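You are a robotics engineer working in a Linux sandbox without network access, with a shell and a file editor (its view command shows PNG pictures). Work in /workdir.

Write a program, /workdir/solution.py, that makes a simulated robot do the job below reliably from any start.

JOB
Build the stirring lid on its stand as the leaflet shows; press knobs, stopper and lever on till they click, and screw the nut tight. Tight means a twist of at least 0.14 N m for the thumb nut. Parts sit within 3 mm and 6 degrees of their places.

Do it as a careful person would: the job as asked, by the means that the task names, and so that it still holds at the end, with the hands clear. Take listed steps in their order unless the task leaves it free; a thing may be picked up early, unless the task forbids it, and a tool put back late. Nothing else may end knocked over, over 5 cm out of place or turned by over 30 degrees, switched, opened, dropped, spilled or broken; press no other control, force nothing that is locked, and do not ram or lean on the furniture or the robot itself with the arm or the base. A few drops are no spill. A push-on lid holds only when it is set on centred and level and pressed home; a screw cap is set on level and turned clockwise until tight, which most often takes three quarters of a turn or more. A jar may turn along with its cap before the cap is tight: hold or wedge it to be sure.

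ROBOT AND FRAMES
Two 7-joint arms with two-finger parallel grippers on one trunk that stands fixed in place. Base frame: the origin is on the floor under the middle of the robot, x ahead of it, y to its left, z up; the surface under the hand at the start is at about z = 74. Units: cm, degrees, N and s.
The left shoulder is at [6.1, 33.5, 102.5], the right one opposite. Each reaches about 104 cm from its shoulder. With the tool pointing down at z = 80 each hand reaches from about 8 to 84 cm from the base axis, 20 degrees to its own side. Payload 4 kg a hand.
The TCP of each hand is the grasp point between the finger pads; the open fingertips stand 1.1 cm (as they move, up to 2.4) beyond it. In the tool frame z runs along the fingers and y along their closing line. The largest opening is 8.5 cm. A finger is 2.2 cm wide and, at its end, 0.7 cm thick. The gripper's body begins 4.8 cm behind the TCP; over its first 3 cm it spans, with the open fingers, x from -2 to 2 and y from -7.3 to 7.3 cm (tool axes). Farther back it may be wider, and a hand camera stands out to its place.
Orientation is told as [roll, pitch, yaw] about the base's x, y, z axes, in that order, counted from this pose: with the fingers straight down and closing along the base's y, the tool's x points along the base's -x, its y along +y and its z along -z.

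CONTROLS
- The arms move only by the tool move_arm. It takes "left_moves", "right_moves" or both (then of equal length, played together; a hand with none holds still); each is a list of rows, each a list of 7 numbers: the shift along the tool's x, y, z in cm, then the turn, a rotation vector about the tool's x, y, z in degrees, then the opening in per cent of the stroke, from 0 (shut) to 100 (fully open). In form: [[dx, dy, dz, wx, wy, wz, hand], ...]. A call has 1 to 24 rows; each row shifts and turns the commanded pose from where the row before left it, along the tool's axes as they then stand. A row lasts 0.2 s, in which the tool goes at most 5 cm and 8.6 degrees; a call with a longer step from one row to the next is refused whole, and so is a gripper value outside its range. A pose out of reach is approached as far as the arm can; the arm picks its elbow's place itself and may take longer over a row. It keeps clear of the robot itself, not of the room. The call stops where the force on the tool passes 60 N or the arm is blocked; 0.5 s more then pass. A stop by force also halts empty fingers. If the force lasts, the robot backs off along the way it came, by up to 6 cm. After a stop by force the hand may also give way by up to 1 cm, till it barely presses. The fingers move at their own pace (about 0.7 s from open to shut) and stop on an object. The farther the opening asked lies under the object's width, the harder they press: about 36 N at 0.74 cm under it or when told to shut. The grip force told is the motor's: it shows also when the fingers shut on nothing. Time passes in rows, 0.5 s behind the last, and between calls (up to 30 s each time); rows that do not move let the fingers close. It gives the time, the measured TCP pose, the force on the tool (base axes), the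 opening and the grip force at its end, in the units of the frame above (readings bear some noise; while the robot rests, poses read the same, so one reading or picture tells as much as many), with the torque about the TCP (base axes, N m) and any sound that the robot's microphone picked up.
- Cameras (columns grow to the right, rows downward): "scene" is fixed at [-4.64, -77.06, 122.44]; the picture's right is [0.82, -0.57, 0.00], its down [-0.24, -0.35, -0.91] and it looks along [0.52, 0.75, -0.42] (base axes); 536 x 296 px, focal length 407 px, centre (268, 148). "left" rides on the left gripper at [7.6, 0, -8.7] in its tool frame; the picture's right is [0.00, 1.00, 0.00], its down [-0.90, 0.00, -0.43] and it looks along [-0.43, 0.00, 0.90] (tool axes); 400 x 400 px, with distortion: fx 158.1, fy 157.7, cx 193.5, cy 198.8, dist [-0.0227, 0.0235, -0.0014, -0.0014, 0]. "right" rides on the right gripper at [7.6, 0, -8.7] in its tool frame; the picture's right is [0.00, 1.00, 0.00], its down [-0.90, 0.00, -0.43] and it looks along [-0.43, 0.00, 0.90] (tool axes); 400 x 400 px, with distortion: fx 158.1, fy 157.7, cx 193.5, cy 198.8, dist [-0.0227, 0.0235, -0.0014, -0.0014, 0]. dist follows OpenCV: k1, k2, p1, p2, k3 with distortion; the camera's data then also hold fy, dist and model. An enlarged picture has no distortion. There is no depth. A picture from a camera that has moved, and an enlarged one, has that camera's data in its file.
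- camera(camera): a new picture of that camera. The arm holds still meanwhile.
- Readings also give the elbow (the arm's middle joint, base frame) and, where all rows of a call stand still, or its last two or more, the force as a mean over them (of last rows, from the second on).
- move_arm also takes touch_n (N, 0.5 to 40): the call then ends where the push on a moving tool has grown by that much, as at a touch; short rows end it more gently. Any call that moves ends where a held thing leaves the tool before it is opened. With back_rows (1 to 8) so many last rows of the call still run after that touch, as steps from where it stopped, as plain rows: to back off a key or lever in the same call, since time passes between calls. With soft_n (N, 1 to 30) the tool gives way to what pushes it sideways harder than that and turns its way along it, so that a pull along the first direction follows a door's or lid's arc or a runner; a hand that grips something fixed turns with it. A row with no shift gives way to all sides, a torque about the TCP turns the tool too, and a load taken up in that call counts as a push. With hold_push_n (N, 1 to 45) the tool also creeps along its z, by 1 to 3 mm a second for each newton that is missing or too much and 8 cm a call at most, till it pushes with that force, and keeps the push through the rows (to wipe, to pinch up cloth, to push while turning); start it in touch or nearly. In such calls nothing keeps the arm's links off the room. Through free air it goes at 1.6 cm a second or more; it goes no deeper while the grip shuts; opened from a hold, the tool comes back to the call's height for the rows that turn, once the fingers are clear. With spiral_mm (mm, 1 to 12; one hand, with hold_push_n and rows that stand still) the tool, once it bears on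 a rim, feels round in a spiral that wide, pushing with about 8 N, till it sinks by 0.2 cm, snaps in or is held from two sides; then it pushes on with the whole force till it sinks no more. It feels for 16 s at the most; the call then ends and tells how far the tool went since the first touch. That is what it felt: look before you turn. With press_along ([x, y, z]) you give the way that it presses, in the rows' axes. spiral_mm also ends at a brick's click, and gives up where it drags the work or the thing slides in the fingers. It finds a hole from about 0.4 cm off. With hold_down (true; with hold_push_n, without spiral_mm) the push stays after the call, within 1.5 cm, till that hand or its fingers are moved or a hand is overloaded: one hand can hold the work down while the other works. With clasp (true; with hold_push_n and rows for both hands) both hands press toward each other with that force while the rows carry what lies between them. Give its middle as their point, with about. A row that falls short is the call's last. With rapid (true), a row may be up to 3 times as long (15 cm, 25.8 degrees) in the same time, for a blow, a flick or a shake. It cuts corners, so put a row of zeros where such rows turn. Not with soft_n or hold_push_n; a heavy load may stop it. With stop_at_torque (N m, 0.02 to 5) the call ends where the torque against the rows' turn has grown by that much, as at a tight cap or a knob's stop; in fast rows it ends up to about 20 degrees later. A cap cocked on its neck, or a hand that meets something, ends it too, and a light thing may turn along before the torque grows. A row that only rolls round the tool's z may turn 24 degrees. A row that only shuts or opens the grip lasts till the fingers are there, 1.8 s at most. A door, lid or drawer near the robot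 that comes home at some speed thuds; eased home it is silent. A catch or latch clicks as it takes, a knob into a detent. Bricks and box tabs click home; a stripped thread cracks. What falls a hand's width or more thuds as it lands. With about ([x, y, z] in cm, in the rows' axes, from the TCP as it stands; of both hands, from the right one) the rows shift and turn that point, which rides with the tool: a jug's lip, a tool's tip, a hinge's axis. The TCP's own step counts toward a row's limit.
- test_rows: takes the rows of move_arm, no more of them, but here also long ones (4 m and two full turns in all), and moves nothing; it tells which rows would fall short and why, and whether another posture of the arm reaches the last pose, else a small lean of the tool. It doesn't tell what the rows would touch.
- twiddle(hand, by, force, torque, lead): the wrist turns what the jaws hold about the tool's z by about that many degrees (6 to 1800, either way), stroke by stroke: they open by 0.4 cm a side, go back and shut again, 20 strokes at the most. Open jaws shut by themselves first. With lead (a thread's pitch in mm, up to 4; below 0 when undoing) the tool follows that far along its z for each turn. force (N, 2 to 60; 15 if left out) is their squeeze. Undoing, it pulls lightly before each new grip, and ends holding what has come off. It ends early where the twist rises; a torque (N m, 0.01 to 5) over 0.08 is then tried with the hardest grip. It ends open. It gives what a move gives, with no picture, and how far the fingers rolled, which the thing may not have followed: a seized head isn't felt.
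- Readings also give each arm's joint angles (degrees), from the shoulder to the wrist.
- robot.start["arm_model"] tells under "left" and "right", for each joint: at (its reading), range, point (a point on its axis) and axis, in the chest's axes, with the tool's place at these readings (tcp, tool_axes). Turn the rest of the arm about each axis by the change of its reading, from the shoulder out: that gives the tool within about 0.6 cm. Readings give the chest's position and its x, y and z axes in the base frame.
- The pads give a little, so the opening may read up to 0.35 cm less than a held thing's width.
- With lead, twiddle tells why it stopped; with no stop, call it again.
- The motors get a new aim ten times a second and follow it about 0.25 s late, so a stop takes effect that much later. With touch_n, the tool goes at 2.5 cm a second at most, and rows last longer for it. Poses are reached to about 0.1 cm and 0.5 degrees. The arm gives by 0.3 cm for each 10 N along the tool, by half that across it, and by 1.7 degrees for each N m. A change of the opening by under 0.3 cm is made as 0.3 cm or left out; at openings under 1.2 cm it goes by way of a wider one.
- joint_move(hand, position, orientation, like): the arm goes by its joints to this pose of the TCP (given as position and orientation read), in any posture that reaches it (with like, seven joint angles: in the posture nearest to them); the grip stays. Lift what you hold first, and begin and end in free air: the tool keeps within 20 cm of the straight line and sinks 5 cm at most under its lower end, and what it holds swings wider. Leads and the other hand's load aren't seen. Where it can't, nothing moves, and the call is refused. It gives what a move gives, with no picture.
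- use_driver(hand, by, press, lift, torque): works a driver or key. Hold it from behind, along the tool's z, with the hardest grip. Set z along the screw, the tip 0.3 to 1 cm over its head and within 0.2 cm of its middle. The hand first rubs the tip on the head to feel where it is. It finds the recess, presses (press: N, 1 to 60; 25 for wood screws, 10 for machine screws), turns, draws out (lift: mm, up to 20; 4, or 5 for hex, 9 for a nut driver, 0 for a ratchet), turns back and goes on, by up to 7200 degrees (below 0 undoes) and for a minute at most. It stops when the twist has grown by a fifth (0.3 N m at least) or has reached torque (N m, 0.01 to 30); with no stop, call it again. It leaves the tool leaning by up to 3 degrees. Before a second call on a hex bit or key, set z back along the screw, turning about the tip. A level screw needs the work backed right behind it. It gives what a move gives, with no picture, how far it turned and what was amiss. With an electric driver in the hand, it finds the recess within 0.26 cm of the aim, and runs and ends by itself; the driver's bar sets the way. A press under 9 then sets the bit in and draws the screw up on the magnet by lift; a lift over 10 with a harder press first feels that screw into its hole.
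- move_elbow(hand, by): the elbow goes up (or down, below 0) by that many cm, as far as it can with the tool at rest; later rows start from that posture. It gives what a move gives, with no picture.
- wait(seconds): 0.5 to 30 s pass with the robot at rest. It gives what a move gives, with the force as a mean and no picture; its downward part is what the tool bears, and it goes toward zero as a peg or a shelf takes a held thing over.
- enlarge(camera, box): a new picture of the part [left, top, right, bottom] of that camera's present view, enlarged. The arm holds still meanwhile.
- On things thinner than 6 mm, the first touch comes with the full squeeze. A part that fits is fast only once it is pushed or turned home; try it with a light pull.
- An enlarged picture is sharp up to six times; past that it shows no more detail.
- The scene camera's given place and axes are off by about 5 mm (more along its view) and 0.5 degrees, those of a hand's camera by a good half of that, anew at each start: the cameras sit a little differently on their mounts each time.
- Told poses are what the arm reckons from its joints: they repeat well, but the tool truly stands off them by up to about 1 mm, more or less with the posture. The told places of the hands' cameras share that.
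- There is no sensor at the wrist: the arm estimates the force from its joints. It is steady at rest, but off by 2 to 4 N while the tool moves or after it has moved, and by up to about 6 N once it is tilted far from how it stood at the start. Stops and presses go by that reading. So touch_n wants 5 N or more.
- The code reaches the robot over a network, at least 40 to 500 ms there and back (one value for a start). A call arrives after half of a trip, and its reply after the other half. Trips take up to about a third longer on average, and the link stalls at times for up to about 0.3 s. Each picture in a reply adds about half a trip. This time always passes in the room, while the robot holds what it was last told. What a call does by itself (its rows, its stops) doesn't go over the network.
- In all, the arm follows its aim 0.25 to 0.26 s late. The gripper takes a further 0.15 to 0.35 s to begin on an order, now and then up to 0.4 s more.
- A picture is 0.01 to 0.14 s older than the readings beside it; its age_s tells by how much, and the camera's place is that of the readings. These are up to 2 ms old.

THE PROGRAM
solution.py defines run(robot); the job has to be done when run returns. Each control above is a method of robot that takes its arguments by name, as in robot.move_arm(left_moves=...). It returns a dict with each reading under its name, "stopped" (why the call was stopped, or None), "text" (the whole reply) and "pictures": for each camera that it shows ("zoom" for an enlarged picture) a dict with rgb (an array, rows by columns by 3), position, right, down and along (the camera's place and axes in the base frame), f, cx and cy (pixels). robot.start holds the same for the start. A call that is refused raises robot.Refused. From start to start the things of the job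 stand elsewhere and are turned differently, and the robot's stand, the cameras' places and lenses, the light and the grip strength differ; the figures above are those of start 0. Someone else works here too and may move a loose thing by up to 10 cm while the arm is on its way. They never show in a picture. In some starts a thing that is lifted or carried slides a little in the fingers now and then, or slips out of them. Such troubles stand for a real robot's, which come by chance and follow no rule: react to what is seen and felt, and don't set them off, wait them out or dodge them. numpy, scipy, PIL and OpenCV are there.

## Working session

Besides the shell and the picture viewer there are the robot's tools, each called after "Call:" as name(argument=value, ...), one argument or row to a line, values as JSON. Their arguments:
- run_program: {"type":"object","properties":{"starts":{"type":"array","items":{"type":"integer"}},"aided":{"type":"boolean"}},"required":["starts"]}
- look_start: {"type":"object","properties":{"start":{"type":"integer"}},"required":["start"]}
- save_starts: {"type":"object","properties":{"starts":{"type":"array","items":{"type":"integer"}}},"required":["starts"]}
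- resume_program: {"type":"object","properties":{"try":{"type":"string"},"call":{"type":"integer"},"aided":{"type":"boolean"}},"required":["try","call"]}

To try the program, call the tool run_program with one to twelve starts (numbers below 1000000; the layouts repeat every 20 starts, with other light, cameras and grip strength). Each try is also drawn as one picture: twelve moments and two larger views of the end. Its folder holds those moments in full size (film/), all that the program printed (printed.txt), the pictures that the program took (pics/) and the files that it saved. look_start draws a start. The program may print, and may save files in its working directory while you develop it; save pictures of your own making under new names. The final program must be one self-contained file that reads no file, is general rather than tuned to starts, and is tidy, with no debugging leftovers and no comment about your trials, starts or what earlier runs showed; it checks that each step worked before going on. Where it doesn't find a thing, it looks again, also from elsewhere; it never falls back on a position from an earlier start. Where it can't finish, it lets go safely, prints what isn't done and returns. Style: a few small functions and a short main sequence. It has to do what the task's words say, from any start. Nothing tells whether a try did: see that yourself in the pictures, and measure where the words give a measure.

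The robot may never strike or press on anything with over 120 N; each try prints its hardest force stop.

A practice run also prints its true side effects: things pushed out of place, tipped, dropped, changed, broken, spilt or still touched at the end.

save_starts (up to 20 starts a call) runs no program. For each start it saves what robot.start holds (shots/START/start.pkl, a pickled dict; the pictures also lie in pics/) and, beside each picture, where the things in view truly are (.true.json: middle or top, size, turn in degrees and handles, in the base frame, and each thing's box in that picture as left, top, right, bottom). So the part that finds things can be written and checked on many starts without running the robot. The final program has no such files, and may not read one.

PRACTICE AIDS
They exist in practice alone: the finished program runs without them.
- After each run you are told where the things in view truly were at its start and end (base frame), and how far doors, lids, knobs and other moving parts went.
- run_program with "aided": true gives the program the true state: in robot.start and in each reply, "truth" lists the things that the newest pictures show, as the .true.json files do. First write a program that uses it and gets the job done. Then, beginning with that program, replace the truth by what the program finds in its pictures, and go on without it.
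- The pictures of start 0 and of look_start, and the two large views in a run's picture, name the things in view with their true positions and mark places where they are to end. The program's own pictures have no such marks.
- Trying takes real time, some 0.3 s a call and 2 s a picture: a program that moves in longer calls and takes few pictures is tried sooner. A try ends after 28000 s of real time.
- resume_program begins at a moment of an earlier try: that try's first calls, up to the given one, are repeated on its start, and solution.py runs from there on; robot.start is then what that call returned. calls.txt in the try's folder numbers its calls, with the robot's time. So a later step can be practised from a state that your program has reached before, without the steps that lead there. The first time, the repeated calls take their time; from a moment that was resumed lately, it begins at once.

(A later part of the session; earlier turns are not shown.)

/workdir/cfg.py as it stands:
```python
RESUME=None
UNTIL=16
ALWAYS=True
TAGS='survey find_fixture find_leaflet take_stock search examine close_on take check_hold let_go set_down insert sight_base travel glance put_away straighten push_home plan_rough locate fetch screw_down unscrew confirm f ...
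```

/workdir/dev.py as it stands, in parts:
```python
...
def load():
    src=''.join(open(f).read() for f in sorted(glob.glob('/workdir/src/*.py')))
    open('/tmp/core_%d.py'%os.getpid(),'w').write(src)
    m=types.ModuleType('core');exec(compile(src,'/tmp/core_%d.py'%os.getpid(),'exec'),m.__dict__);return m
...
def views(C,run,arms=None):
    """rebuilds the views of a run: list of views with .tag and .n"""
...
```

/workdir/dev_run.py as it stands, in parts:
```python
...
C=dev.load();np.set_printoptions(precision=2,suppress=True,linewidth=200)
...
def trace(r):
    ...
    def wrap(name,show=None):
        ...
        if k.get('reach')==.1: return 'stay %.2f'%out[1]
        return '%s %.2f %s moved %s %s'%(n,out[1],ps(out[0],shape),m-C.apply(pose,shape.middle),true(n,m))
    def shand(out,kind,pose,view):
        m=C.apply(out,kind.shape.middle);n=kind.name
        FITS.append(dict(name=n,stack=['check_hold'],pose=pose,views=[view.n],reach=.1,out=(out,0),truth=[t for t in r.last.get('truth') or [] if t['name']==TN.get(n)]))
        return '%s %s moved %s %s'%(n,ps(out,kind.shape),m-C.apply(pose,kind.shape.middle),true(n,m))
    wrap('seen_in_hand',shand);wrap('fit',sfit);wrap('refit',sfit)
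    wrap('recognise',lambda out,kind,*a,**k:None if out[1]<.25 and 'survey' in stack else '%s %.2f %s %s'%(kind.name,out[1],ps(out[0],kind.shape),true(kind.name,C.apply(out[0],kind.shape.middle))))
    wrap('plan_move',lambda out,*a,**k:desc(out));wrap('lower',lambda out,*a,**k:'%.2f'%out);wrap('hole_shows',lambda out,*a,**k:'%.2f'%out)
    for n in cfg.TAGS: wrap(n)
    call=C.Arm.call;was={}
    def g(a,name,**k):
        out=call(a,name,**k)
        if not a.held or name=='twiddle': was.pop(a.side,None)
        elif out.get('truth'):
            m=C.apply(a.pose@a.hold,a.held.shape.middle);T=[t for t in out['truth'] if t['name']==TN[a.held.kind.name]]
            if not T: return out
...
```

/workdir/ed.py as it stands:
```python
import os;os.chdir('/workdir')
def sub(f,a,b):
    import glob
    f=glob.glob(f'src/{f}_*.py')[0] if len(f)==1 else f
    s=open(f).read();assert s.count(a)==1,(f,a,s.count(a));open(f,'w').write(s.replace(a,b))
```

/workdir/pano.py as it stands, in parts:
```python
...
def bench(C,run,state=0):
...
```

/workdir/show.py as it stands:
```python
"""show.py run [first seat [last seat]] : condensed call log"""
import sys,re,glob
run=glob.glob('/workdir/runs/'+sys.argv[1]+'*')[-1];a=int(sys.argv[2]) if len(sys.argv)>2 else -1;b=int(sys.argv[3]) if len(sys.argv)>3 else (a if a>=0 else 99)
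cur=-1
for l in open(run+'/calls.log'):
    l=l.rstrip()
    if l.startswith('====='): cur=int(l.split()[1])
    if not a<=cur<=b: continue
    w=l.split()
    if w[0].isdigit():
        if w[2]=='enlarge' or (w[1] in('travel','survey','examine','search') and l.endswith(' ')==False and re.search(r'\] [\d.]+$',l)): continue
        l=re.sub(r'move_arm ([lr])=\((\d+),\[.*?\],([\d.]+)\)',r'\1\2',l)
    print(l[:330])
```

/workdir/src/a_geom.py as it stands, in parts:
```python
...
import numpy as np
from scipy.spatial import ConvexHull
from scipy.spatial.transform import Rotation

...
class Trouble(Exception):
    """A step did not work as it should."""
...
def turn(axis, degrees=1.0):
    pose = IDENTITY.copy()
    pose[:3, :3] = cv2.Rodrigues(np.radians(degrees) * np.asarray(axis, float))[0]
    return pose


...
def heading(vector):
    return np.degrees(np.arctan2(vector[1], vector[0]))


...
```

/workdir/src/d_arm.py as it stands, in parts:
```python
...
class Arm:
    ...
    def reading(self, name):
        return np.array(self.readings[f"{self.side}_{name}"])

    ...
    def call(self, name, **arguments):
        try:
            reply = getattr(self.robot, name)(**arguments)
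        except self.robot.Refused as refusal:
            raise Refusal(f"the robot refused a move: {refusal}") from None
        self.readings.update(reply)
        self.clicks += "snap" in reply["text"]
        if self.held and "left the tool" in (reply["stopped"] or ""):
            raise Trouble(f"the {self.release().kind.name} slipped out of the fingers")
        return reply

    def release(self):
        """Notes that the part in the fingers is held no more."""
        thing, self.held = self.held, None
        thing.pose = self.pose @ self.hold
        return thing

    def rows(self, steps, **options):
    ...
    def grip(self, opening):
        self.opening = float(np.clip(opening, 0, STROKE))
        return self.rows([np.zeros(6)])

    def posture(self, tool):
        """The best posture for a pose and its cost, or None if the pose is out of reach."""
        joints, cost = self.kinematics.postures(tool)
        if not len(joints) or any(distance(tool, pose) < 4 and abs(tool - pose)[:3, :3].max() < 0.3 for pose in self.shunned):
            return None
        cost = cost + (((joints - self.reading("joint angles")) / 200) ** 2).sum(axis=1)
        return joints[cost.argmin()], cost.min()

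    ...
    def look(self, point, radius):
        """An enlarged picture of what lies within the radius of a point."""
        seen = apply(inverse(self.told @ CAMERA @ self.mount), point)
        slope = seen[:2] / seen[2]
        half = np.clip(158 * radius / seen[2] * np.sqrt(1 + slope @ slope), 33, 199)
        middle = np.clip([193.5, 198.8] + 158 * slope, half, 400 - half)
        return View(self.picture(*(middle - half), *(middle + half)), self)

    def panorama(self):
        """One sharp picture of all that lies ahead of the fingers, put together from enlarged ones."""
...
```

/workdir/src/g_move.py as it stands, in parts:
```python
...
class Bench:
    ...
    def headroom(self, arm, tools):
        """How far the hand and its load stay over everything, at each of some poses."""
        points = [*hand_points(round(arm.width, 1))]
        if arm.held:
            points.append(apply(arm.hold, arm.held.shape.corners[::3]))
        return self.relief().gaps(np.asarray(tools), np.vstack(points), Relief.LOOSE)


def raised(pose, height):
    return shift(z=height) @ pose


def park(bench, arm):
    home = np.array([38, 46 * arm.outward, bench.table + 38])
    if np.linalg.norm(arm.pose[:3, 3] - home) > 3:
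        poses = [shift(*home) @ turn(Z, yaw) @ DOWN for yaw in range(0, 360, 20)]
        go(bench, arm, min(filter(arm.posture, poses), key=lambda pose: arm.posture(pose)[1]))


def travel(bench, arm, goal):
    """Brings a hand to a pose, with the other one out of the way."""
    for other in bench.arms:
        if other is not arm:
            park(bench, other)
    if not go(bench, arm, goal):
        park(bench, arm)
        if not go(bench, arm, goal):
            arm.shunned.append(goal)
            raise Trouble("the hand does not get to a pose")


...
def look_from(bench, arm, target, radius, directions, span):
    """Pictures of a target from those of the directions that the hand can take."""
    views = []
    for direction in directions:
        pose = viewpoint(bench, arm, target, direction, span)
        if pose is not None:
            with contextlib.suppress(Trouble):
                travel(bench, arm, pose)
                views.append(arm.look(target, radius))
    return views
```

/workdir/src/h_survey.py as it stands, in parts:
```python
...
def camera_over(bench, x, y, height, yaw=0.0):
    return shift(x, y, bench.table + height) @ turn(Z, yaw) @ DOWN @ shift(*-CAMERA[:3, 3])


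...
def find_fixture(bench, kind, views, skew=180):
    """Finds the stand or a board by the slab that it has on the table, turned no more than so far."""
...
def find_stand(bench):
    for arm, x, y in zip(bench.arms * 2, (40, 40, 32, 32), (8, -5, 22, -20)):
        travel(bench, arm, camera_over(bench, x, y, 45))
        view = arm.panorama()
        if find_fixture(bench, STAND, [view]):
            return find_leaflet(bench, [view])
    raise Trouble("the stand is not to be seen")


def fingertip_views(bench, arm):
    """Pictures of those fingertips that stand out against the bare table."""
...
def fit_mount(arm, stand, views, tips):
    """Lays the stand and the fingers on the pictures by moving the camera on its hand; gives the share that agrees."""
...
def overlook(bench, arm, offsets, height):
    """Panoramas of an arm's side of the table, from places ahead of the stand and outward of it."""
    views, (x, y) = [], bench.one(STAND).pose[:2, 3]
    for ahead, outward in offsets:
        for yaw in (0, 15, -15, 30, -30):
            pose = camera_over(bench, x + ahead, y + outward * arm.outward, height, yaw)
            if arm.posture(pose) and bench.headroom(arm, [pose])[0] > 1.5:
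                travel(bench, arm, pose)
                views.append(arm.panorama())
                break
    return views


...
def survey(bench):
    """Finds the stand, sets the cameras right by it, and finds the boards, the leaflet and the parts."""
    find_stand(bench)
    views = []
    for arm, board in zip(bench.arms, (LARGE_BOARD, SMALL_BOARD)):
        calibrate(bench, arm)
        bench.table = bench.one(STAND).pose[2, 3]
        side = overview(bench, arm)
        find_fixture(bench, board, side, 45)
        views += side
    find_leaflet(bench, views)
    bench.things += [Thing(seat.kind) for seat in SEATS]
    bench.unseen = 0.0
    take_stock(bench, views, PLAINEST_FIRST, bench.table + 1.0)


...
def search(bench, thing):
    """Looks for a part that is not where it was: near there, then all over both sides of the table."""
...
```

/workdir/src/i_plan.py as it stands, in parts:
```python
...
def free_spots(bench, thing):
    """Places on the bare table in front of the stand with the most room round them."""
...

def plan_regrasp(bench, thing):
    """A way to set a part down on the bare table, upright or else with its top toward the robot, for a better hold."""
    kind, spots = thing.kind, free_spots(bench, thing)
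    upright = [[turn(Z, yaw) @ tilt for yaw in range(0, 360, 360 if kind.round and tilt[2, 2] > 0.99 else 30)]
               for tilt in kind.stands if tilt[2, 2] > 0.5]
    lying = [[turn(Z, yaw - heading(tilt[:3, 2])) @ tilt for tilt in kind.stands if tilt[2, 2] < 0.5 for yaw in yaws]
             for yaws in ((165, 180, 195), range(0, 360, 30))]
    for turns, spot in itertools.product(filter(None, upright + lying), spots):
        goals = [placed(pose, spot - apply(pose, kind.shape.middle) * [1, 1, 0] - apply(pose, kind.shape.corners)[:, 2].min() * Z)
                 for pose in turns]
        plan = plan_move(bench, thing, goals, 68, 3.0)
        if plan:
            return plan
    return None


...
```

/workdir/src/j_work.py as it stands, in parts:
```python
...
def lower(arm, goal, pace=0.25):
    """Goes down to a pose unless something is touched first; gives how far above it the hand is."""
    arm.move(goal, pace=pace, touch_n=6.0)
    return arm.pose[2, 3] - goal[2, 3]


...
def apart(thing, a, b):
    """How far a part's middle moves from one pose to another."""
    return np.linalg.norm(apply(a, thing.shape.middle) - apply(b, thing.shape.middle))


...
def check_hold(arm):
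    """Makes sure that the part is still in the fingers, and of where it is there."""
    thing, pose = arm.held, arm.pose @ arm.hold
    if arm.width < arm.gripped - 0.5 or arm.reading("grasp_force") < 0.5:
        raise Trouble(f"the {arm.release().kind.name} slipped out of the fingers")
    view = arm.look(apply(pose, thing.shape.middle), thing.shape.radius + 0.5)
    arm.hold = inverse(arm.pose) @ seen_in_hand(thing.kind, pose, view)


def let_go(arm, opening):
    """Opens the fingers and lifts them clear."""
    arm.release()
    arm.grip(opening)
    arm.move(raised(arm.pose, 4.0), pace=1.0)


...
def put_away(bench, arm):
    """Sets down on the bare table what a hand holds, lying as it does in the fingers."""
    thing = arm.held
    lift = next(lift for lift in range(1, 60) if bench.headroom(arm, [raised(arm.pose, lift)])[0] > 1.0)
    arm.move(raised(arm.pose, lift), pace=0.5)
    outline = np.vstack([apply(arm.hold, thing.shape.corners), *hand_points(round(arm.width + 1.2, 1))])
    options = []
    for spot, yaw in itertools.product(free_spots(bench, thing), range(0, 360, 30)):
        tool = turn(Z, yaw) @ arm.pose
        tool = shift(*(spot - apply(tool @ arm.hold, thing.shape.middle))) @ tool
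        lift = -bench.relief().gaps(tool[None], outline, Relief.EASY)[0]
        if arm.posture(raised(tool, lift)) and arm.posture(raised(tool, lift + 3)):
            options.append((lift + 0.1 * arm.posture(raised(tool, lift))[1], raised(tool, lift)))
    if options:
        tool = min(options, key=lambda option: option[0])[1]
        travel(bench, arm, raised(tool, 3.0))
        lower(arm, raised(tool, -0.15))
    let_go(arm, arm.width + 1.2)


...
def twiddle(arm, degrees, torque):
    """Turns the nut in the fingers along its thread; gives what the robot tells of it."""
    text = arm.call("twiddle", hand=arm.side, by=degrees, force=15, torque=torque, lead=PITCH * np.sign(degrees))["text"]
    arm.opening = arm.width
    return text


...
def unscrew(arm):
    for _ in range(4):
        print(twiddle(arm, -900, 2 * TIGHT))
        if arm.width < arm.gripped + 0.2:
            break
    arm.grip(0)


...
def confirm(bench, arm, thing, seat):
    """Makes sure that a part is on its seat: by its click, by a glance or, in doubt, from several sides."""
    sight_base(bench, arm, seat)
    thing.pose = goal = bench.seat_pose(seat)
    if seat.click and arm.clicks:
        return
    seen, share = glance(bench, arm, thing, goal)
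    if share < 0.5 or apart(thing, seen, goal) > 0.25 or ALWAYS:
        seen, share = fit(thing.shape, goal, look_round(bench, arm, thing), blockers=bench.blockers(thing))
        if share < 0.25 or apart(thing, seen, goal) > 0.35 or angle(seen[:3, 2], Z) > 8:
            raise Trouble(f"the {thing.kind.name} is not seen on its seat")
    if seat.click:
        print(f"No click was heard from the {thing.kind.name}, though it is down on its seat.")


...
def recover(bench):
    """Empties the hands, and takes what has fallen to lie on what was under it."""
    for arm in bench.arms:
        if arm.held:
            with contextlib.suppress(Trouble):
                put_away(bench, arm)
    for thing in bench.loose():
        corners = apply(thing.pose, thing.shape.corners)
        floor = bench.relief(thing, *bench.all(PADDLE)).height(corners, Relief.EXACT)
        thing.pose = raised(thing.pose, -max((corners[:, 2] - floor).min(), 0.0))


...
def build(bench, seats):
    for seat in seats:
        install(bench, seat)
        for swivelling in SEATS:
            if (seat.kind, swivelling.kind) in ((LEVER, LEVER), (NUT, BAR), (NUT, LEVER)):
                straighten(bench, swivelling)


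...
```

```bash
cd /workdir && python3 - <<'E'
import glob,re
for r in sorted(glob.glob('runs/02[01]*')):
    more={l.split()[0]:l for l in open(r+'/more.log')}
    cur=-1;out=[]
    for l in open(r+'/calls.log'):
        if l.startswith('====='): cur=int(l.split()[1])
        w=l.split()
        if cur==10 and w[0].isdigit() and w[1]=='take' and w[2]=='move_arm':
            m=more[w[0]];f=m.split(']')[1].split()[0];n=str(int(w[0])-1);f0=more[n].split(']')[1].split()[0] if n in more else '?'
            out.append('%s w=%s F=%s/%s'%(w[0],re.search(r'\] ([\d.]+)( |$)',l.split('->')[1]).group(1),f0,f))
    print(r,*out,sep=' | ')
E
```

```text
runs/020_start1 | 589 w=1.72 F=3.4/3.6
runs/020_start2 | 748 w=1.66 F=3.0/2.4
runs/020_start3
runs/020_start4 | 757 w=1.72 F=3.3/2.8
runs/020_start5 | 877 w=1.8 F=7.5/0.0
runs/020_start6
runs/020_start8 | 776 w=1.68 F=3.5/2.9
runs/020_start9 | 733 w=1.66 F=2.0/2.2
runs/021_start10 | 855 w=1.68 F=1.8/1.3
runs/021_start12 | 783 w=1.71 F=21.4/3.1 | 897 w=1.68 F=1.2/2.0 | 931 w=1.65 F=2.6/2.1
runs/021_start13 | 669 w=1.72 F=3.6/3.5
runs/021_start14
runs/021_start15 | 797 w=1.65 F=2.1/2.2 | 830 w=1.67 F=2.1/1.6
runs/021_start16
runs/021_start17 | 747 w=1.73 F=4.3/3.9
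runs/021_start18
runs/021_start19 | 777 w=1.68 F=4.8/4.1
runs/021_start7 | 671 w=1.68 F=5.6/5.5
```

```bash
cd /workdir && cp -r src bak/src_021 && cat > e1.py <<'E'
from ed import sub
sub('a','from scipy.spatial import ConvexHull\n','')
sub('d','''        if self.held and "left the tool" in (reply["stopped"] or ""):
            raise Trouble(f"the {self.release().kind.name} slipped out of the fingers")
        return reply
''','''        if self.held and "left the tool" in (reply["stopped"] or ""):
            raise Trouble(f"the {self.held.kind.name} slipped in the fingers")
        return reply

    def lost_hold(self):
        return self.width < self.gripped - 0.5 or self.reading("grasp_force") < 0.5
''')
sub('j','''    if arm.width < arm.gripped - 0.5 or arm.reading("grasp_force") < 0.5:
        raise Trouble(f"the {arm.release().kind.name} slipped out of the fingers")
''','''    if arm.lost_hold():
        raise Trouble(f"the {thing.kind.name} slipped out of the fingers")
''')
sub('d','''        thing, self.held = self.held, None
        thing.pose = self.pose @ self.hold
        return thing
''','''        self.held.pose, self.held = self.pose @ self.hold, None
''')
sub('j','''    if options:
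        tool = min(options, key=lambda option: option[0])[1]
        travel(bench, arm, raised(tool, 3.0))
        lower(arm, raised(tool, -0.15))
    let_go(arm, arm.width + 1.2)
''','''    travel(bench, arm, raised(min(options, key=lambda option: option[0])[1], 3.0) if options else arm.pose)
    lower(arm, raised(arm.pose, -3.15))
    let_go(arm, arm.width + 1.2)
''')
sub('j','''    for arm in bench.arms:
        if arm.held:
            with contextlib.suppress(Trouble):
                put_away(bench, arm)
''','''    for arm in bench.arms:
        for _ in range(3):
            if arm.held and not arm.lost_hold():
                with contextlib.suppress(Trouble):
                    put_away(bench, arm)
        if arm.held:
            arm.release()
            arm.grip(arm.gripped + 1.2)
''')
sub('j','''        print(twiddle(arm, -900, 2 * TIGHT))
''','''        twiddle(arm, -900, 2 * TIGHT)
''')
sub('j','''    if share < 0.5 or apart(thing, seen, goal) > 0.25 or ALWAYS:
''','''    if share < 0.5 or apart(thing, seen, goal) > 0.25:
''')
sub('j','''apart(thing, seen, goal) > 0.35 or angle''','''apart(thing, seen, goal) > (0.3 if thing.kind is LID else 0.45) or angle''')
sub('i','''    upright = [[turn(Z, yaw) @ tilt for yaw in range(0, 360, 360 if kind.round and tilt[2, 2] > 0.99 else 30)]
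               for tilt in kind.stands if tilt[2, 2] > 0.5]
    lying = [[turn(Z, yaw - heading(tilt[:3, 2])) @ tilt for tilt in kind.stands if tilt[2, 2] < 0.5 for yaw in yaws]
             for yaws in ((165, 180, 195), range(0, 360, 30))]
    for turns, spot in itertools.product(filter(None, upright + lying), spots):
''','''    for turns, spot in itertools.product(filter(None, stances(kind)), spots):
''')
sub('i','''def plan_regrasp(bench, thing):
    """A way to set a part down on the bare table, upright or else with its top toward the robot, for a better hold."""
    kind, spots = thing.kind, free_spots(bench, thing)
''','''def stances(kind):
    """Groups of ways to set a part down, the handiest first: upright and lengthwise, or with its top toward the robot."""
    lengthwise, any_way = (0, 30, 150, 180, 210, 330), range(0, 360, 30)
    for tilt in (tilt for tilt in kind.stands if tilt[2, 2] > 0.5):
        for yaws in ([[0] if tilt[2, 2] > 0.99 else any_way] if kind.round else [lengthwise, any_way]):
            yield [turn(Z, yaw) @ tilt for yaw in yaws]
    for yaws in ((165, 180, 195), any_way):
        yield [turn(Z, yaw - heading(tilt[:3, 2])) @ tilt for tilt in kind.stands if tilt[2, 2] < 0.5 for yaw in yaws]


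def plan_regrasp(bench, thing):
    """A way to set a part down on the bare table for a better hold, or None."""
    kind, spots = thing.kind, free_spots(bench, thing)
''')
sub('h','''        if pose is not None:
            travel(bench, arm, pose)
            views.append(arm.look(target, 12))
            tips += fingertip_views(bench, arm)
    return fit_mount(arm, stand, views, tips)
''','''        if pose is not None and reaches(bench, arm, pose):
            views.append(arm.look(target, 12))
            tips += fingertip_views(bench, arm)
    if len(views) < 3 or fit_mount(arm, stand, views, tips) < 0.3:
        raise Trouble(f"the {arm.side} camera does not make out the stand")
''')
sub('h','''            if arm.posture(pose) and bench.headroom(arm, [pose])[0] > 1.5:
                travel(bench, arm, pose)
                views.append(arm.panorama())
''','''            if arm.posture(pose) and bench.headroom(arm, [pose])[0] > 1.5 and reaches(bench, arm, pose):
                views.append(arm.panorama())
''')
sub('h','''        travel(bench, arm, camera_over(bench, x, y, 45))
        view = arm.panorama()
''','''        reaches(bench, arm, camera_over(bench, x, y, 45))
        view = arm.panorama()
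''')
sub('h','''        find_fixture(bench, board, side, 45)
''','''        if not find_fixture(bench, board, side, 45):
            find_fixture(bench, board, overlook(bench, arm, ((-14, 22), (-4, 28)), 45), 45)
''')
sub('g','''        if pose is not None:
            with contextlib.suppress(Trouble):
                travel(bench, arm, pose)
                views.append(arm.look(target, radius))
''','''        if pose is not None and reaches(bench, arm, pose):
            views.append(arm.look(target, radius))
''')
sub('g','''def travel(bench, arm, goal):
    """Brings a hand to a pose, with the other one out of the way."""
    for other in bench.arms:
        if other is not arm:
            park(bench, other)
    if not go(bench, arm, goal):
        park(bench, arm)
        if not go(bench, arm, goal):
            arm.shunned.append(goal)
            raise Trouble("the hand does not get to a pose")
''','''def reaches(bench, arm, goal):
    """Brings a hand to a pose, with the other one out of the way; tells if it got there."""
    park(bench, bench.arms[arm is bench.arms[0]])
    if go(bench, arm, goal):
        return True
    park(bench, arm)
    if go(bench, arm, goal):
        return True
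    arm.shunned.append(goal)
    return False


def travel(bench, arm, goal):
    if not reaches(bench, arm, goal):
        raise Trouble("the hand does not get to a pose")
''')
E
python3 e1.py && grep -n "ConvexHull\|ALWAYS\|reaches" src/*.py; grep -h "mount\|calib" runs/021_start7/calls.log | head -3
```

```text
src/g_move.py:63:def reaches(bench, arm, goal):
src/g_move.py:76:    if not reaches(bench, arm, goal):
src/g_move.py:147:        if pose is not None and reaches(bench, arm, pose):
src/h_survey.py:49:        reaches(bench, arm, camera_over(bench, x, y, 45))
src/h_survey.py:73:        if pose is not None and reaches(bench, arm, pose):
src/h_survey.py:105:            if arm.posture(pose) and bench.headroom(arm, [pose])[0] > 1.5 and reaches(bench, arm, pose):
src/i_plan.py:47:def clear_reaches(relief, kind, parts, costs, grasp, width):
src/i_plan.py:63:def handiest(arm, reaches, grasp, lift, known):
src/i_plan.py:66:    for reach in reaches:
src/i_plan.py:94:        takes = clear_reaches(relief, kind, starts, taking[facing[n]], tools[n], widths[n])
src/i_plan.py:95:        leaves = takes and clear_reaches(relief, kind, ends, leaving[facing[n]], tools[n], widths[n])
```

```bash
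cd /workdir && sed -i 's/def reaches(bench/def gets_to(bench/; s/\breaches(bench, arm/gets_to(bench, arm/' src/g_move.py src/h_survey.py && cat > e1.py <<'E'
from ed import sub
sub('j','''    travel(bench, arm, raised(min(options, key=lambda option: option[0])[1], 3.0) if options else arm.pose)
''','''    if options:
        travel(bench, arm, raised(min(options, key=lambda option: option[0])[1], 3.0))
''')
sub('dev_run.py',"wrap('lower',lambda","wrap('fit_mount',lambda out,*a,**k:'%.2f'%out);wrap('lower',lambda")
sub('cfg.py','ALWAYS=True\n','')
E
python3 e1.py && grep -n "gets_to" src/*.py && python3 -c "
import dev;C=dev.load()
for k in C.PLAINEST_FIRST: print(k.name,[len(g) for g in C.stances(k)])" && python3 -m pyflakes --version; cat ev.py | head -30
```

```text
src/g_move.py:63:def gets_to(bench, arm, goal):
src/g_move.py:76:    if not gets_to(bench, arm, goal):
src/g_move.py:147:        if pose is not None and gets_to(bench, arm, pose):
src/h_survey.py:49:        gets_to(bench, arm, camera_over(bench, x, y, 45))
src/h_survey.py:73:        if pose is not None and gets_to(bench, arm, pose):
src/h_survey.py:105:            if arm.posture(pose) and bench.headroom(arm, [pose])[0] > 1.5 and gets_to(bench, arm, pose):
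lid [6, 12, 0, 0]
link frame [6, 12, 0, 0]
paddle [6, 12, 0, 0]
lever [6, 12, 6, 24]
drive bar [6, 12, 0, 0]
knob [1, 3, 12]
seal [1, 12, 12, 3, 12]
washer [1, 12, 12, 3, 12]
shutter [6, 12, 0, 0]
thumb nut [1, 12, 12, 3, 12]
stopper [1, 3, 12]
long spring [1, 3, 12]
short spring [1, 3, 12]
"""ev.py run [seat [maxlines]] : troubles per seat, or the notes of one seat"""
import sys,re,glob,collections
for run in sorted(glob.glob('/workdir/runs/'+sys.argv[1]+'*')):
    cur=-1;out=[];T=collections.OrderedDict();n='0'
    for l in open(run+'/calls.log'):
        l=l.rstrip();w=l.split()
        if l.startswith('====='): cur=int(w[1])
        if w[0].isdigit(): n=w[0]
        if len(sys.argv)>2:
            if cur==int(sys.argv[2]) and not w[0].isdigit(): out.append(n+' '+l.strip()[:170])
        elif 'TROUBLE' in l: T.setdefault((cur,' '.join(w[2:])[:70]),[]).append(n)
    print(run[14:],'last seat',cur,l[:20],*['\n   %d %s @%s'%(*k,','.join(v[:4])) for k,v in T.items()])
    print(*out[:int(sys.argv[3]) if len(sys.argv)>3 else 40],sep='\n',end='\n' if out else '')
python3.13: No module named pyflakes
```

Call:
run_program(
  starts=[14,16,18,3,5,6],
  aided=true,
)

```text
start 14: the program ran to its end; ended at 1905 s after 1082 calls; force stops 0; side effects: none; picture: runs/022_start14/film.png
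truly, at the start (base frame, cm): stirring paddle middle [45.4, 30.7, 81.9], turned -86.0 degrees; pouring lid middle [29.7, 33.0, 76.6], turned -177.0 degrees; spout shutter middle [42.4, -12.9, 76.4], turned -90.0 degrees; short spring middle [32.7, -20.5, 75.8], turned -163.0 degrees; link frame middle [44.8, 41.5, 76.3], turned -86.0 degrees; shaft seal middle [29.8, -27.0, 74.9], turned 176.0 degrees; long spring middle [36.9, -12.9, 76.1], turned -90.0 degrees; thrust washer middle [42.4, -7.7, 76.1], turned -90.0 degrees; drive bar middle [47.4, -10.0, 75.7], turned -90.0 degrees; clamp knob middle [39.4, -30.7, 74.7], turned -21.0 degrees; clamp knob middle [41.3, -18.2, 75.9], turned 125.0 degrees; clamp knob middle [33.4, -17.7, 75.9], turned 156.0 degrees; clamp knob middle [27.0, -19.7, 75.0], turned -67.0 degrees; vent stopper middle [26.9, -14.4, 74.6], turned -87.0 degrees; thumb lever middle [47.2, -18.9, 76.1], turned 174.0 degrees; thumb nut middle [35.4, -24.2, 76.0], turned 126.0 degrees
truly, at the end (base frame, cm): stirring paddle middle [42.8, 9.0, 81.8], turned -89.0 degrees; pouring lid middle [42.8, 6.4, 82.9], turned -90.0 degrees; spout shutter middle [42.8, 13.2, 84.5], turned -90.0 degrees; short spring middle [42.9, -0.1, 84.0], turned -149.0 degrees; link frame middle [42.8, 8.8, 85.4], turned -90.0 degrees; shaft seal middle [42.8, 9.1, 84.0], turned -104.0 degrees; long spring middle [42.8, 9.1, 85.3], turned -68.0 degrees; thrust washer middle [42.7, 9.1, 86.4], turned -22.0 degrees; drive bar middle [42.7, 9.1, 87.1], turned -92.0 degrees; clamp knob middle [39.0, 6.1, 83.8], turned 2.0 degrees; clamp knob middle [46.6, 12.1, 83.8], turned 155.0 degrees; clamp knob middle [39.0, 12.1, 83.8], turned -152.0 degrees; clamp knob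 middle [46.6, 6.1, 83.8], turned -66.0 degrees; vent stopper middle [46.4, 9.1, 83.9], turned -155.0 degrees; thumb lever middle [42.8, 2.0, 84.3], turned -90.0 degrees; thumb nut middle [42.7, 9.1, 88.5], turned -167.0 degrees

start 16: the program ran to its end; ended at 1956 s after 1164 calls; force stops 0; side effects: none; picture: runs/022_start16/film.png
truly, at the start (base frame, cm): stirring paddle middle [46.2, 27.0, 81.9], turned -95.0 degrees; pouring lid middle [32.7, 35.9, 76.6], turned -64.0 degrees; spout shutter middle [42.4, -12.9, 76.4], turned -90.0 degrees; short spring middle [32.4, -21.2, 75.8], turned -142.0 degrees; link frame middle [47.1, 37.8, 76.3], turned -95.0 degrees; shaft seal middle [37.3, -5.0, 75.6], turned -5.0 degrees; long spring middle [39.0, -13.5, 76.1], turned -91.0 degrees; thrust washer middle [42.4, -7.7, 76.1], turned -90.0 degrees; drive bar middle [47.4, -10.0, 75.7], turned -90.0 degrees; clamp knob middle [24.2, -12.4, 74.7], turned -152.0 degrees; clamp knob middle [39.9, -18.6, 75.9], turned 11.0 degrees; clamp knob middle [34.0, -18.2, 75.9], turned 69.0 degrees; clamp knob middle [35.4, -28.4, 74.7], turned -115.0 degrees; vent stopper middle [38.4, -28.3, 74.6], turned -19.0 degrees; thumb lever middle [48.2, -18.0, 76.1], turned -33.0 degrees; thumb nut middle [28.0, -21.4, 76.0], turned -76.0 degrees
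truly, at the end (base frame, cm): stirring paddle middle [42.9, 9.1, 81.7], turned -89.0 degrees; pouring lid middle [42.9, 6.4, 82.9], turned -91.0 degrees; spout shutter middle [43.0, 13.1, 84.6], turned -90.0 degrees; short spring middle [42.8, -0.1, 84.0], turned -122.0 degrees; link frame middle [42.9, 8.9, 85.5], turned -90.0 degrees; shaft seal middle [42.9, 9.1, 84.0], turned -49.0 degrees; long spring middle [42.9, 9.0, 85.3], turned -116.0 degrees; thrust washer middle [42.9, 9.0, 86.4], turned 73.0 degrees; drive bar middle [42.9, 9.1, 87.1], turned -91.0 degrees; clamp knob middle [39.1, 6.1, 83.8], turned -119.0 degrees; clamp knob middle [46.7, 12.1, 83.8], turned -120.0 degrees; clamp knob middle [46.7, 6.1, 83.8], turned 109.0 degrees; clamp knob middle [39.1, 12.1, 83.8], turned 178.0 degrees; vent stopper middle [46.5, 9.1, 83.9], turned -19.0 degrees; thumb lever middle [42.8, 2.0, 84.3], turned -90.0 degrees; thumb nut middle [42.9, 9.1, 88.5], turned -15.0 degrees
Trying again, as the hand does not get to a pose.
Trying again, as the lever slipped in the fingers.

start 18: the program ran to its end; ended at 1800 s after 945 calls; force stops 0; side effects: none; picture: runs/022_start18/film.png
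truly, at the start (base frame, cm): stirring paddle middle [54.6, 30.3, 81.9], turned -82.0 degrees; pouring lid middle [41.9, 33.8, 76.6], turned -82.0 degrees; spout shutter middle [53.4, -13.5, 76.4], turned 174.0 degrees; short spring middle [53.9, -18.9, 75.8], turned 155.0 degrees; link frame middle [53.0, 40.9, 76.3], turned -82.0 degrees; shaft seal middle [53.0, -25.9, 75.6], turned 7.0 degrees; long spring middle [42.9, -8.4, 76.1], turned 89.0 degrees; thrust washer middle [52.4, -7.7, 76.1], turned -90.0 degrees; drive bar middle [57.4, -10.0, 75.7], turned -90.0 degrees; clamp knob middle [41.8, -2.2, 75.0], turned 90.0 degrees; clamp knob middle [41.4, -12.9, 76.2], turned -90.0 degrees; clamp knob middle [49.1, -21.4, 75.9], turned 172.0 degrees; clamp knob middle [36.5, -20.3, 75.0], turned -143.0 degrees; vent stopper middle [60.9, -10.3, 74.6], turned -17.0 degrees; thumb lever middle [57.4, -21.0, 76.7], turned -90.0 degrees; thumb nut middle [33.5, -25.5, 74.8], turned 75.0 degrees
truly, at the end (base frame, cm): stirring paddle middle [52.9, 9.0, 81.8], turned -90.0 degrees; pouring lid middle [52.9, 6.3, 82.9], turned -90.0 degrees; spout shutter middle [52.8, 13.0, 84.5], turned -90.0 degrees; link frame middle [52.9, 8.7, 85.4], turned 90.0 degrees; shaft seal middle [52.9, 8.9, 84.0], turned -22.0 degrees; long spring middle [52.8, 8.9, 85.3], turned 110.0 degrees; thrust washer middle [52.8, 8.9, 86.4], turned -35.0 degrees; drive bar middle [52.8, 8.9, 87.1], turned -88.0 degrees; clamp knob middle [49.0, 11.9, 83.8], turned -175.0 degrees; clamp knob middle [56.6, 12.0, 83.8], turned -127.0 degrees; clamp knob middle [49.1, 5.9, 83.8], turned -145.0 degrees; clamp knob middle [56.7, 6.0, 83.8], turned -56.0 degrees; vent stopper middle [56.5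, 9.0, 83.9], turned 104.0 degrees; thumb lever middle [52.8, 1.8, 84.3], turned -92.0 degrees; thumb nut middle [52.9, 9.0, 88.5], turned 11.0 degrees; paddle board middle [46.4, 34.1, 75.6], turned -82.0 degrees
Trying again, as the knob is not where it was.

start 3: the program ran to its end; ended at 1837 s after 1039 calls; force stops 0; side effects: none; picture: runs/022_start3/film.png
truly, at the start (base frame, cm): stirring paddle middle [50.3, 24.7, 81.9], turned -87.0 degrees; pouring lid middle [35.6, 21.1, 76.6], turned -174.0 degrees; spout shutter middle [47.8, -23.2, 76.4], turned 14.0 degrees; short spring middle [48.7, -19.5, 75.8], turned -133.0 degrees; link frame middle [49.8, 35.5, 76.3], turned -87.0 degrees; shaft seal middle [33.2, -16.4, 75.6], turned -96.0 degrees; long spring middle [43.1, -16.7, 76.1], turned -179.0 degrees; thrust washer middle [47.4, -12.7, 76.1], turned -90.0 degrees; drive bar middle [52.4, -15.0, 75.7], turned -90.0 degrees; clamp knob middle [36.2, -21.9, 75.9], turned 3.0 degrees; clamp knob middle [47.9, -16.4, 75.9], turned -5.0 degrees; clamp knob middle [38.1, -26.8, 75.9], turned -64.0 degrees; clamp knob middle [40.4, -10.7, 75.9], turned -83.0 degrees; vent stopper middle [38.6, -31.6, 75.8], turned 154.0 degrees; thumb lever middle [52.4, -26.0, 76.7], turned -90.0 degrees; thumb nut middle [45.7, -32.7, 75.4], turned 176.0 degrees
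truly, at the end (base frame, cm): stirring paddle middle [47.9, 4.0, 81.8], turned -89.0 degrees; pouring lid middle [47.9, 1.3, 82.9], turned -89.0 degrees; spout shutter middle [47.8, 8.0, 84.5], turned 92.0 degrees; short spring middle [48.0, -5.1, 84.0], turned -126.0 degrees; link frame middle [47.8, 3.7, 85.4], turned -89.0 degrees; shaft seal middle [47.9, 4.0, 84.0], turned -64.0 degrees; long spring middle [47.9, 4.0, 85.3], turned 177.0 degrees; thrust washer middle [47.9, 3.9, 86.4], turned -23.0 degrees; drive bar middle [47.9, 4.0, 87.1], turned -89.0 degrees; clamp knob middle [44.0, 6.9, 83.8], turned 178.0 degrees; clamp knob middle [44.1, 0.9, 83.8], turned -175.0 degrees; clamp knob middle [51.6, 7.0, 83.8], turned 106.0 degrees; clamp knob middle [51.7, 1.0, 83.8], turned -158.0 degrees; vent stopper middle [51.4, 4.0, 83.9], turned -97.0 degrees; thumb lever middle [48.0, -3.1, 84.3], turned -88.0 degrees; thumb nut middle [47.9, 4.0, 88.5], turned -152.0 degrees

start 5: the program ran to its end; ended at 1864 s after 934 calls; force stops 0; side effects: none; picture: runs/022_start5/film.png
truly, at the start (base frame, cm): stirring paddle middle [46.2, 28.8, 81.9], turned -89.0 degrees; pouring lid middle [30.4, 32.2, 76.6], turned 96.0 degrees; spout shutter middle [40.0, -13.5, 76.4], turned -94.0 degrees; short spring middle [36.9, -18.1, 75.8], turned -90.0 degrees; link frame middle [46.0, 39.6, 76.3], turned -89.0 degrees; shaft seal middle [26.9, -4.3, 74.4], turned 52.0 degrees; long spring middle [47.6, -15.4, 76.1], turned 69.0 degrees; thrust washer middle [42.4, -7.7, 76.1], turned -90.0 degrees; drive bar middle [47.4, -10.0, 75.7], turned -90.0 degrees; clamp knob middle [30.3, -11.2, 75.9], turned 103.0 degrees; clamp knob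 middle [33.5, -11.6, 75.9], turned -89.0 degrees; clamp knob middle [32.9, -19.6, 75.9], turned -72.0 degrees; clamp knob middle [38.4, -4.9, 75.9], turned 48.0 degrees; vent stopper middle [37.5, -25.9, 75.8], turned 36.0 degrees; thumb lever middle [47.4, -21.0, 76.7], turned -90.0 degrees; thumb nut middle [31.8, -24.8, 76.0], turned 107.0 degrees
truly, at the end (base frame, cm): stirring paddle middle [42.9, 9.0, 81.8], turned -89.0 degrees; pouring lid middle [42.9, 6.3, 82.9], turned -90.0 degrees; spout shutter middle [42.9, 13.1, 84.5], turned -90.0 degrees; short spring middle [42.8, -0.1, 84.0], turned -98.0 degrees; link frame middle [42.9, 8.7, 85.4], turned -90.0 degrees; shaft seal middle [42.9, 9.0, 84.0], turned 122.0 degrees; long spring middle [42.9, 9.0, 85.3], turned 163.0 degrees; thrust washer middle [42.9, 9.0, 86.4], turned -9.0 degrees; drive bar middle [42.9, 9.0, 87.1], turned -88.0 degrees; clamp knob middle [39.1, 12.0, 83.8], turned -44.0 degrees; clamp knob middle [39.1, 6.0, 83.8], turned -51.0 degrees; clamp knob middle [46.7, 6.0, 83.8], turned -132.0 degrees; clamp knob middle [46.7, 12.0, 83.8], turned 160.0 degrees; vent stopper middle [46.5, 9.0, 83.9], turned -172.0 degrees; thumb lever middle [42.9, 1.9, 84.3], turned -90.0 degrees; thumb nut middle [42.8, 9.0, 88.5], turned 98.0 degrees

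start 6: the program ran to its end; ended at 1699 s after 927 calls; force stops 0; side effects: none; picture: runs/022_start6/film.png
truly, at the start (base frame, cm): stirring paddle middle [50.7, 23.7, 81.9], turned -92.0 degrees; pouring lid middle [38.0, 30.6, 76.6], turned 77.0 degrees; spout shutter middle [47.6, -21.2, 76.4], turned -143.0 degrees; short spring middle [48.0, -16.4, 75.8], turned 55.0 degrees; link frame middle [51.0, 34.5, 76.3], turned -92.0 degrees; shaft seal middle [53.2, -32.5, 74.4], turned 171.0 degrees; long spring middle [43.2, -26.2, 76.1], turned 118.0 degrees; thrust washer middle [47.4, -12.7, 76.1], turned -90.0 degrees; drive bar middle [52.4, -15.0, 75.7], turned -90.0 degrees; clamp knob middle [33.9, -13.1, 75.9], turned -51.0 degrees; clamp knob middle [36.4, -17.9, 76.2], turned -90.0 degrees; clamp knob middle [40.5, -17.8, 75.9], turned -36.0 degrees; clamp knob middle [36.4, -28.3, 76.2], turned -90.0 degrees; vent stopper middle [36.8, -33.1, 74.6], turned 8.0 degrees; thumb lever middle [52.4, -26.0, 76.7], turned -90.0 degrees; thumb nut middle [31.7, -18.7, 75.4], turned 83.0 degrees
truly, at the end (base frame, cm): stirring paddle middle [47.9, 4.0, 81.8], turned -91.0 degrees; pouring lid middle [47.9, 1.4, 82.9], turned -89.0 degrees; spout shutter middle [47.8, 8.2, 84.5], turned -89.0 degrees; link frame middle [47.9, 3.8, 85.4], turned -89.0 degrees; shaft seal middle [47.9, 4.0, 84.0], turned -126.0 degrees; long spring middle [47.9, 3.9, 85.3], turned 126.0 degrees; thrust washer middle [47.9, 3.9, 86.4], turned -23.0 degrees; drive bar middle [47.8, 4.0, 87.1], turned -89.0 degrees; clamp knob middle [44.1, 1.0, 83.8], turned -110.0 degrees; clamp knob middle [51.7, 1.0, 83.8], turned -26.0 degrees;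 clamp knob middle [44.1, 7.0, 83.8], turned -110.0 degrees; clamp knob middle [51.7, 7.0, 83.8], turned -77.0 degrees; vent stopper middle [51.5, 4.0, 83.9], turned 5.0 degrees; thumb lever middle [47.9, -3.1, 84.3], turned -90.0 degrees; thumb nut middle [47.9, 4.0, 88.5], turned 162.0 degrees; paddle board middle [43.4, 28.9, 75.6], turned -92.0 degrees
Trying again, as the lid is not where it was.
```

```bash
cd /workdir && python3 ev.py 022 && grep -h fit_mount runs/022*/calls.log | tr '\n' ' '; python3 - <<'E'
import pickle
for s in (18,6):
    M=pickle.load(open(f'/workdir/runs/022_start{s}/meta.pkl','rb'))
    L=[(m['n'],t['centre'],t['tilt']) for m in M for t in m['truth'] or [] if t['name']=='short spring']
    print(s,M[-1]['n'],L[-3:])
E
ls runs/022_start18 runs/022_start18/film
```

```text
022_start14 last seat 15 cpu 218
022_start16 last seat 15 cpu 208 
   4 the hand does not get to a pose @367 
   9 the lever slipped in the fingers @786
022_start18 last seat 15 cpu 219 
   5 the knob is not where it was @316
022_start3 last seat 15 cpu 166
022_start5 last seat 15 cpu 173
022_start6 last seat 15 cpu 167 
   1 the lid is not where it was @140
   fit_mount 0.74    fit_mount 0.73    fit_mount 0.71    fit_mount 0.72    fit_mount 0.75    fit_mount 0.71    fit_mount 0.73    fit_mount 0.74    fit_mount 0.74    fit_mount 0.72    fit_mount 0.76    fit_mount 0.74 18 942 [(938, [52.9, -0.2, 84.0], 0), (940, [52.9, -0.2, 84.0], 0), (942, [52.9, -0.2, 84.0], 0)]
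6 924 [(919, [48.0, -5.1, 84.0], 0), (922, [48.0, -5.1, 84.0], 0), (924, [48.0, -5.1, 84.0], 0)]
runs/022_start18:
calls.log
calls.txt
film
film.png
fits.pkl
meta.pkl
more.log
pics
printed.txt
solution.py
state_0.pkl
state_1.pkl
state_10.pkl
state_11.pkl
state_12.pkl
state_13.pkl
state_14.pkl
state_15.pkl
state_16.pkl
state_2.pkl
state_3.pkl
state_4.pkl
state_5.pkl
state_6.pkl
state_7.pkl
state_8.pkl
state_9.pkl

runs/022_start18/film:
00_0s.png
01_50s.png
02_88s.png
03_184s.png
04_286s.png
05_403s.png
06_631s.png
07_821s.png
08_1010s.png
09_1249s.png
10_1474s.png
11_1800s.png
```

View /workdir/runs/022_start18/film.png

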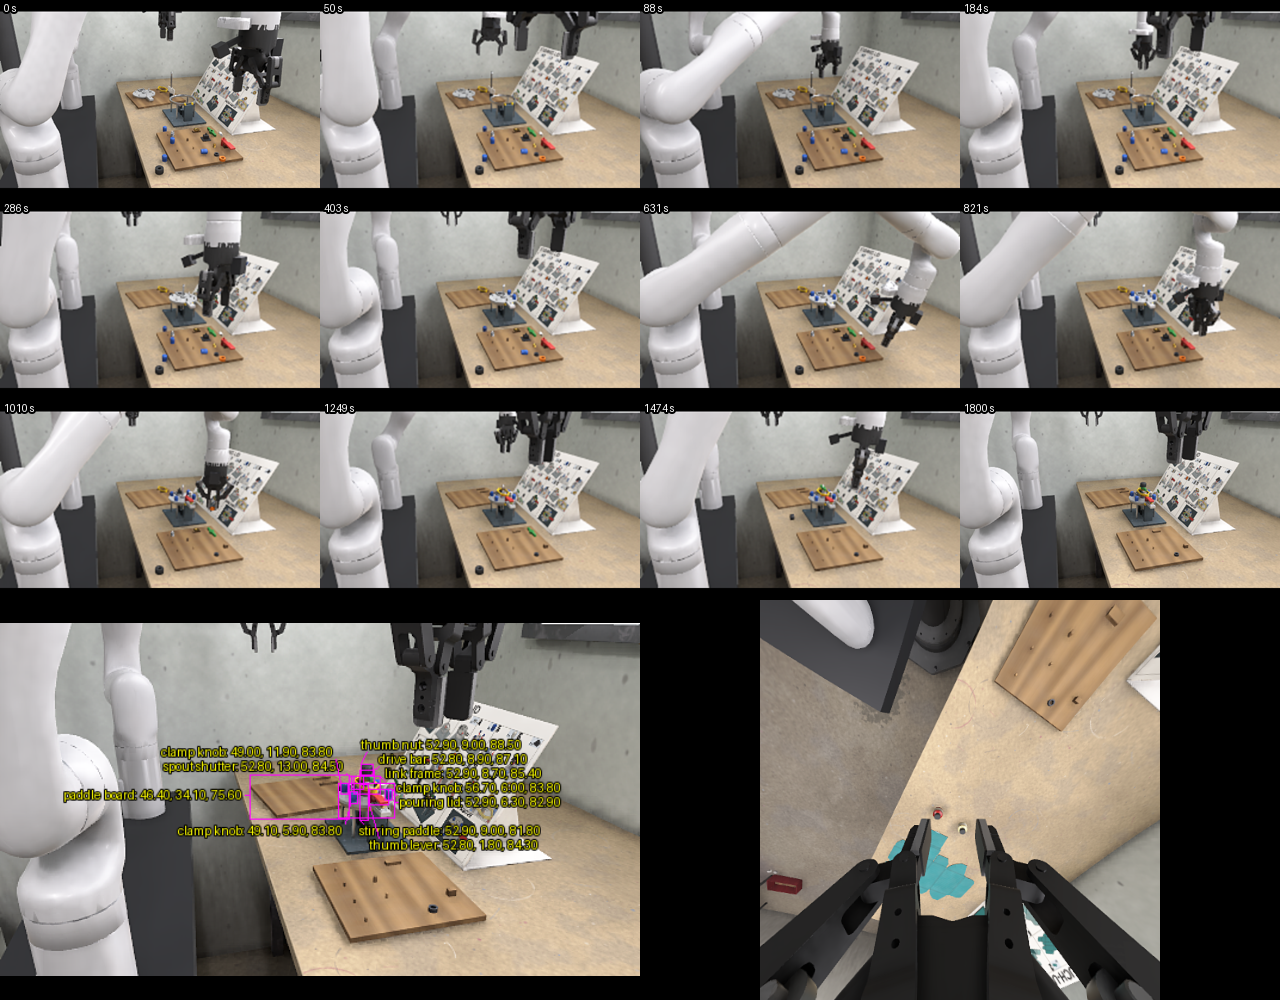

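```bash
cd /workdir && grep STATE runs/022_start3/calls.log | tail -2; tail -3 runs/022_start3/calls.txt | cut -c1-150; cat >> cfg.py <<'E'
RESUME=('022_start3',16)
def EXP(C,b,r):
    print('===== 15',file=r.log)
    b.one(C.NUT).fitted=False
    C.build(b,C.SEATS[15:])
E
python3 show.py 022_start3 15 15 | cut -c1-260 | tail -42
```

```text
STATE 15 call 932 cpu 147
STATE 16 call 1036 cpu 166
1037 1833.5 s joint_move
1038 1835.7 s joint_move
1039 1836.7 s move_arm
   seen_in_hand thumb nut [47.92  4.11 89.86] t0.3 y90.5 moved [0. 0. 0.] ERR [ 0.02  0.01 -0.04] true t1 y-153
993 insert r2 -> [47.93,4.13,91.22] [0.2,0.0,-89.4] [-0.6,2.0,-0.7] 2.37
994 insert r8 touch_n=6.0 -> [47.96,4.15,90.96] [-0.4,0.1,-88.8] [0.1,2.5,0.1] 2.37 stopped in row 7 (right hand): the force on the tool changed by as much as was asked; the commanded pose now lies on the row's line, as far along as the tool got
   lower 0.75
995 screw_down twiddle hand=right by=720 force=15 torque=0.22 lead=1.25 -> [47.94,4.1,90.71] [0.0,-0.3,90.9] [-0.2,0.8,-0.4] 3.55  fingers rolled: 720.0 strokes: 5
996 screw_down twiddle hand=right by=720 force=15 torque=0.22 lead=1.25 -> [47.85,4.04,90.58] [-0.5,-0.9,90.6] [0.0,2.2,0.0] 3.55  fingers rolled: 720.0 strokes: 5
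997 screw_down twiddle hand=right by=720 force=15 torque=0.22 lead=1.25 -> [47.79,3.94,90.41] [-0.7,0.2,149.6] [-1.3,1.7,0.9] 3.59 the twist at the wrist rose to the torque asked for fingers rolled: 683.0 strokes: 6
998 screw_down twiddle hand=right by=720 force=15 torque=0.22 lead=1.25 -> [47.8,4.0,90.39] [-0.7,0.0,136.6] [-0.6,1.6,-0.1] 3.63 the twist at the wrist rose to the torque asked for fingers rolled: 9.0 strokes: 2
999 let_go r1 -> [47.8,4.0,90.39] [-0.7,0.0,136.6] [-0.6,1.5,-0.2] 3.63
1000 let_go r6 -> [47.75,4.09,94.39] [-0.8,0.0,136.6] [2.0,1.9,-0.7] 3.63
   fit lid 0.79 [47.87  1.36 82.85] t0.0 y-89.1 moved [-0.09 -0.07  0.  ] ERR [-0.03  0.06 -0.05] true t0 y-89
   refit thumb nut 0.68 [47.82  4.04 88.39] t0.0 y-89.4 moved [-0.01  0.04 -0.  ] ERR [-0.08  0.04 -0.11] true t0 y-152
1003 straighten joint_move hand=right -> [37.95,-46.0,111.98] [-0.1,-0.2,80.0] [-0.8,0.9,-1.4] 3.63
1004 straighten r2 -> [38.01,-46.0,111.97] [0.0,-0.1,80.1] [-0.8,0.8,-1.0] 3.63
1005 straighten joint_move hand=left -> [51.58,2.29,93.17] [-0.1,-0.1,-44.7] [-1.1,0.0,-0.2] 3.0
1006 straighten l2 -> [51.44,2.1,93.18] [-0.1,-0.1,-45.2] [-0.3,0.5,0.3] 3.0
1008 straighten l6 -> [39.84,-10.29,93.45] [0.3,0.1,-75.2] [-2.3,0.2,-0.7] 3.0
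1010 straighten joint_move hand=left -> [41.69,-16.16,91.4] [-0.1,15.0,-149.9] [-0.8,0.1,0.1] 3.0
1011 straighten l2 -> [41.76,-16.07,91.53] [0.0,15.0,-150.4] [-1.0,-0.4,-0.5] 3.0
1013 straighten joint_move hand=left -> [39.44,10.48,95.47] [0.1,0.3,-150.1] [-1.2,-0.2,-1.5] 3.0
1014 straighten l2 -> [39.52,10.53,95.47] [-0.2,-0.3,-150.1] [-0.6,0.7,-0.8] 3.0
1016 straighten joint_move hand=left -> [36.17,-3.3,95.88] [-0.3,0.0,-105.2] [-0.9,0.5,0.6] 3.0
1017 straighten l2 -> [36.18,-3.33,95.94] [0.2,-0.2,-104.7] [-0.4,-0.4,0.2] 3.0
1019 straighten l7 -> [41.64,-8.88,93.73] [-0.2,15.4,-150.4] [-2.4,0.6,-0.1] 3.0
   plan_move l 0.9 w6.0 pick(0.0 tilt 0 yaw -172 o7.2) place(0.0 tilt 0 yaw -179 o7.2) end tilt 180
1021 close_on l1 -> [41.64,-8.86,93.74] [-0.1,15.4,-150.3] [-2.3,0.7,0.0] 7.25
   refit drive bar 1.00 [47.69  3.94 87.05] t180.0 y-82.5 moved [-0.07 -0.01 -0.  ] ERR [-0.21  0.04 -0.05] true t0 y-82
1025 close_on l2 -> [47.62,3.94,91.05] [0.0,0.0,-172.6] [-0.8,-0.3,-0.3] 7.25
1026 close_on l12 touch_n=6.0 -> [47.76,3.96,88.51] [0.0,0.0,-172.5] [-2.5,-0.7,0.0] 7.22
   lower -0.04
1027 close_on l1 -> [47.74,3.93,88.55] [0.0,0.0,-172.6] [-2.6,-0.7,0.1] 5.99
1028 straighten l2 -> [47.76,3.95,88.56] [0.0,0.1,-179.4] [-2.4,-0.2,-1.0] 5.99
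1029 let_go l1 -> [47.75,3.94,88.56] [0.0,0.1,-179.4] [-2.5,-0.1,-1.1] 7.22
1030 let_go l5 -> [47.8,3.96,92.53] [0.0,0.1,-179.4] [-2.3,0.1,-0.1] 7.22
1031 straighten l5 -> [38.31,14.2,95.43] [0.4,0.2,-179.9] [0.0,-0.9,0.4] 7.22
1033 straighten l7 -> [34.51,7.51,94.3] [0.0,14.9,135.0] [-1.9,0.3,-1.1] 7.22
1035 straighten l4 -> [40.56,-0.87,95.33] [0.3,-0.1,135.1] [-0.3,1.1,0.3] 7.22
STATE 16 call 1036 cpu 166
1037  joint_move hand=left -> [47.52,25.29,104.14] [-2.3,-0.4,177.6] [-0.3,-1.7,-0.6] 7.22
1038  joint_move hand=left -> [37.91,45.98,111.98] [0.0,0.3,-140.2] [-0.6,-1.3,-0.9] 7.22
1039  l2 -> [38.08,46.03,111.91] [0.1,-0.2,-139.8] [-0.8,-0.9,-0.7] 7.22
cpu 166
```

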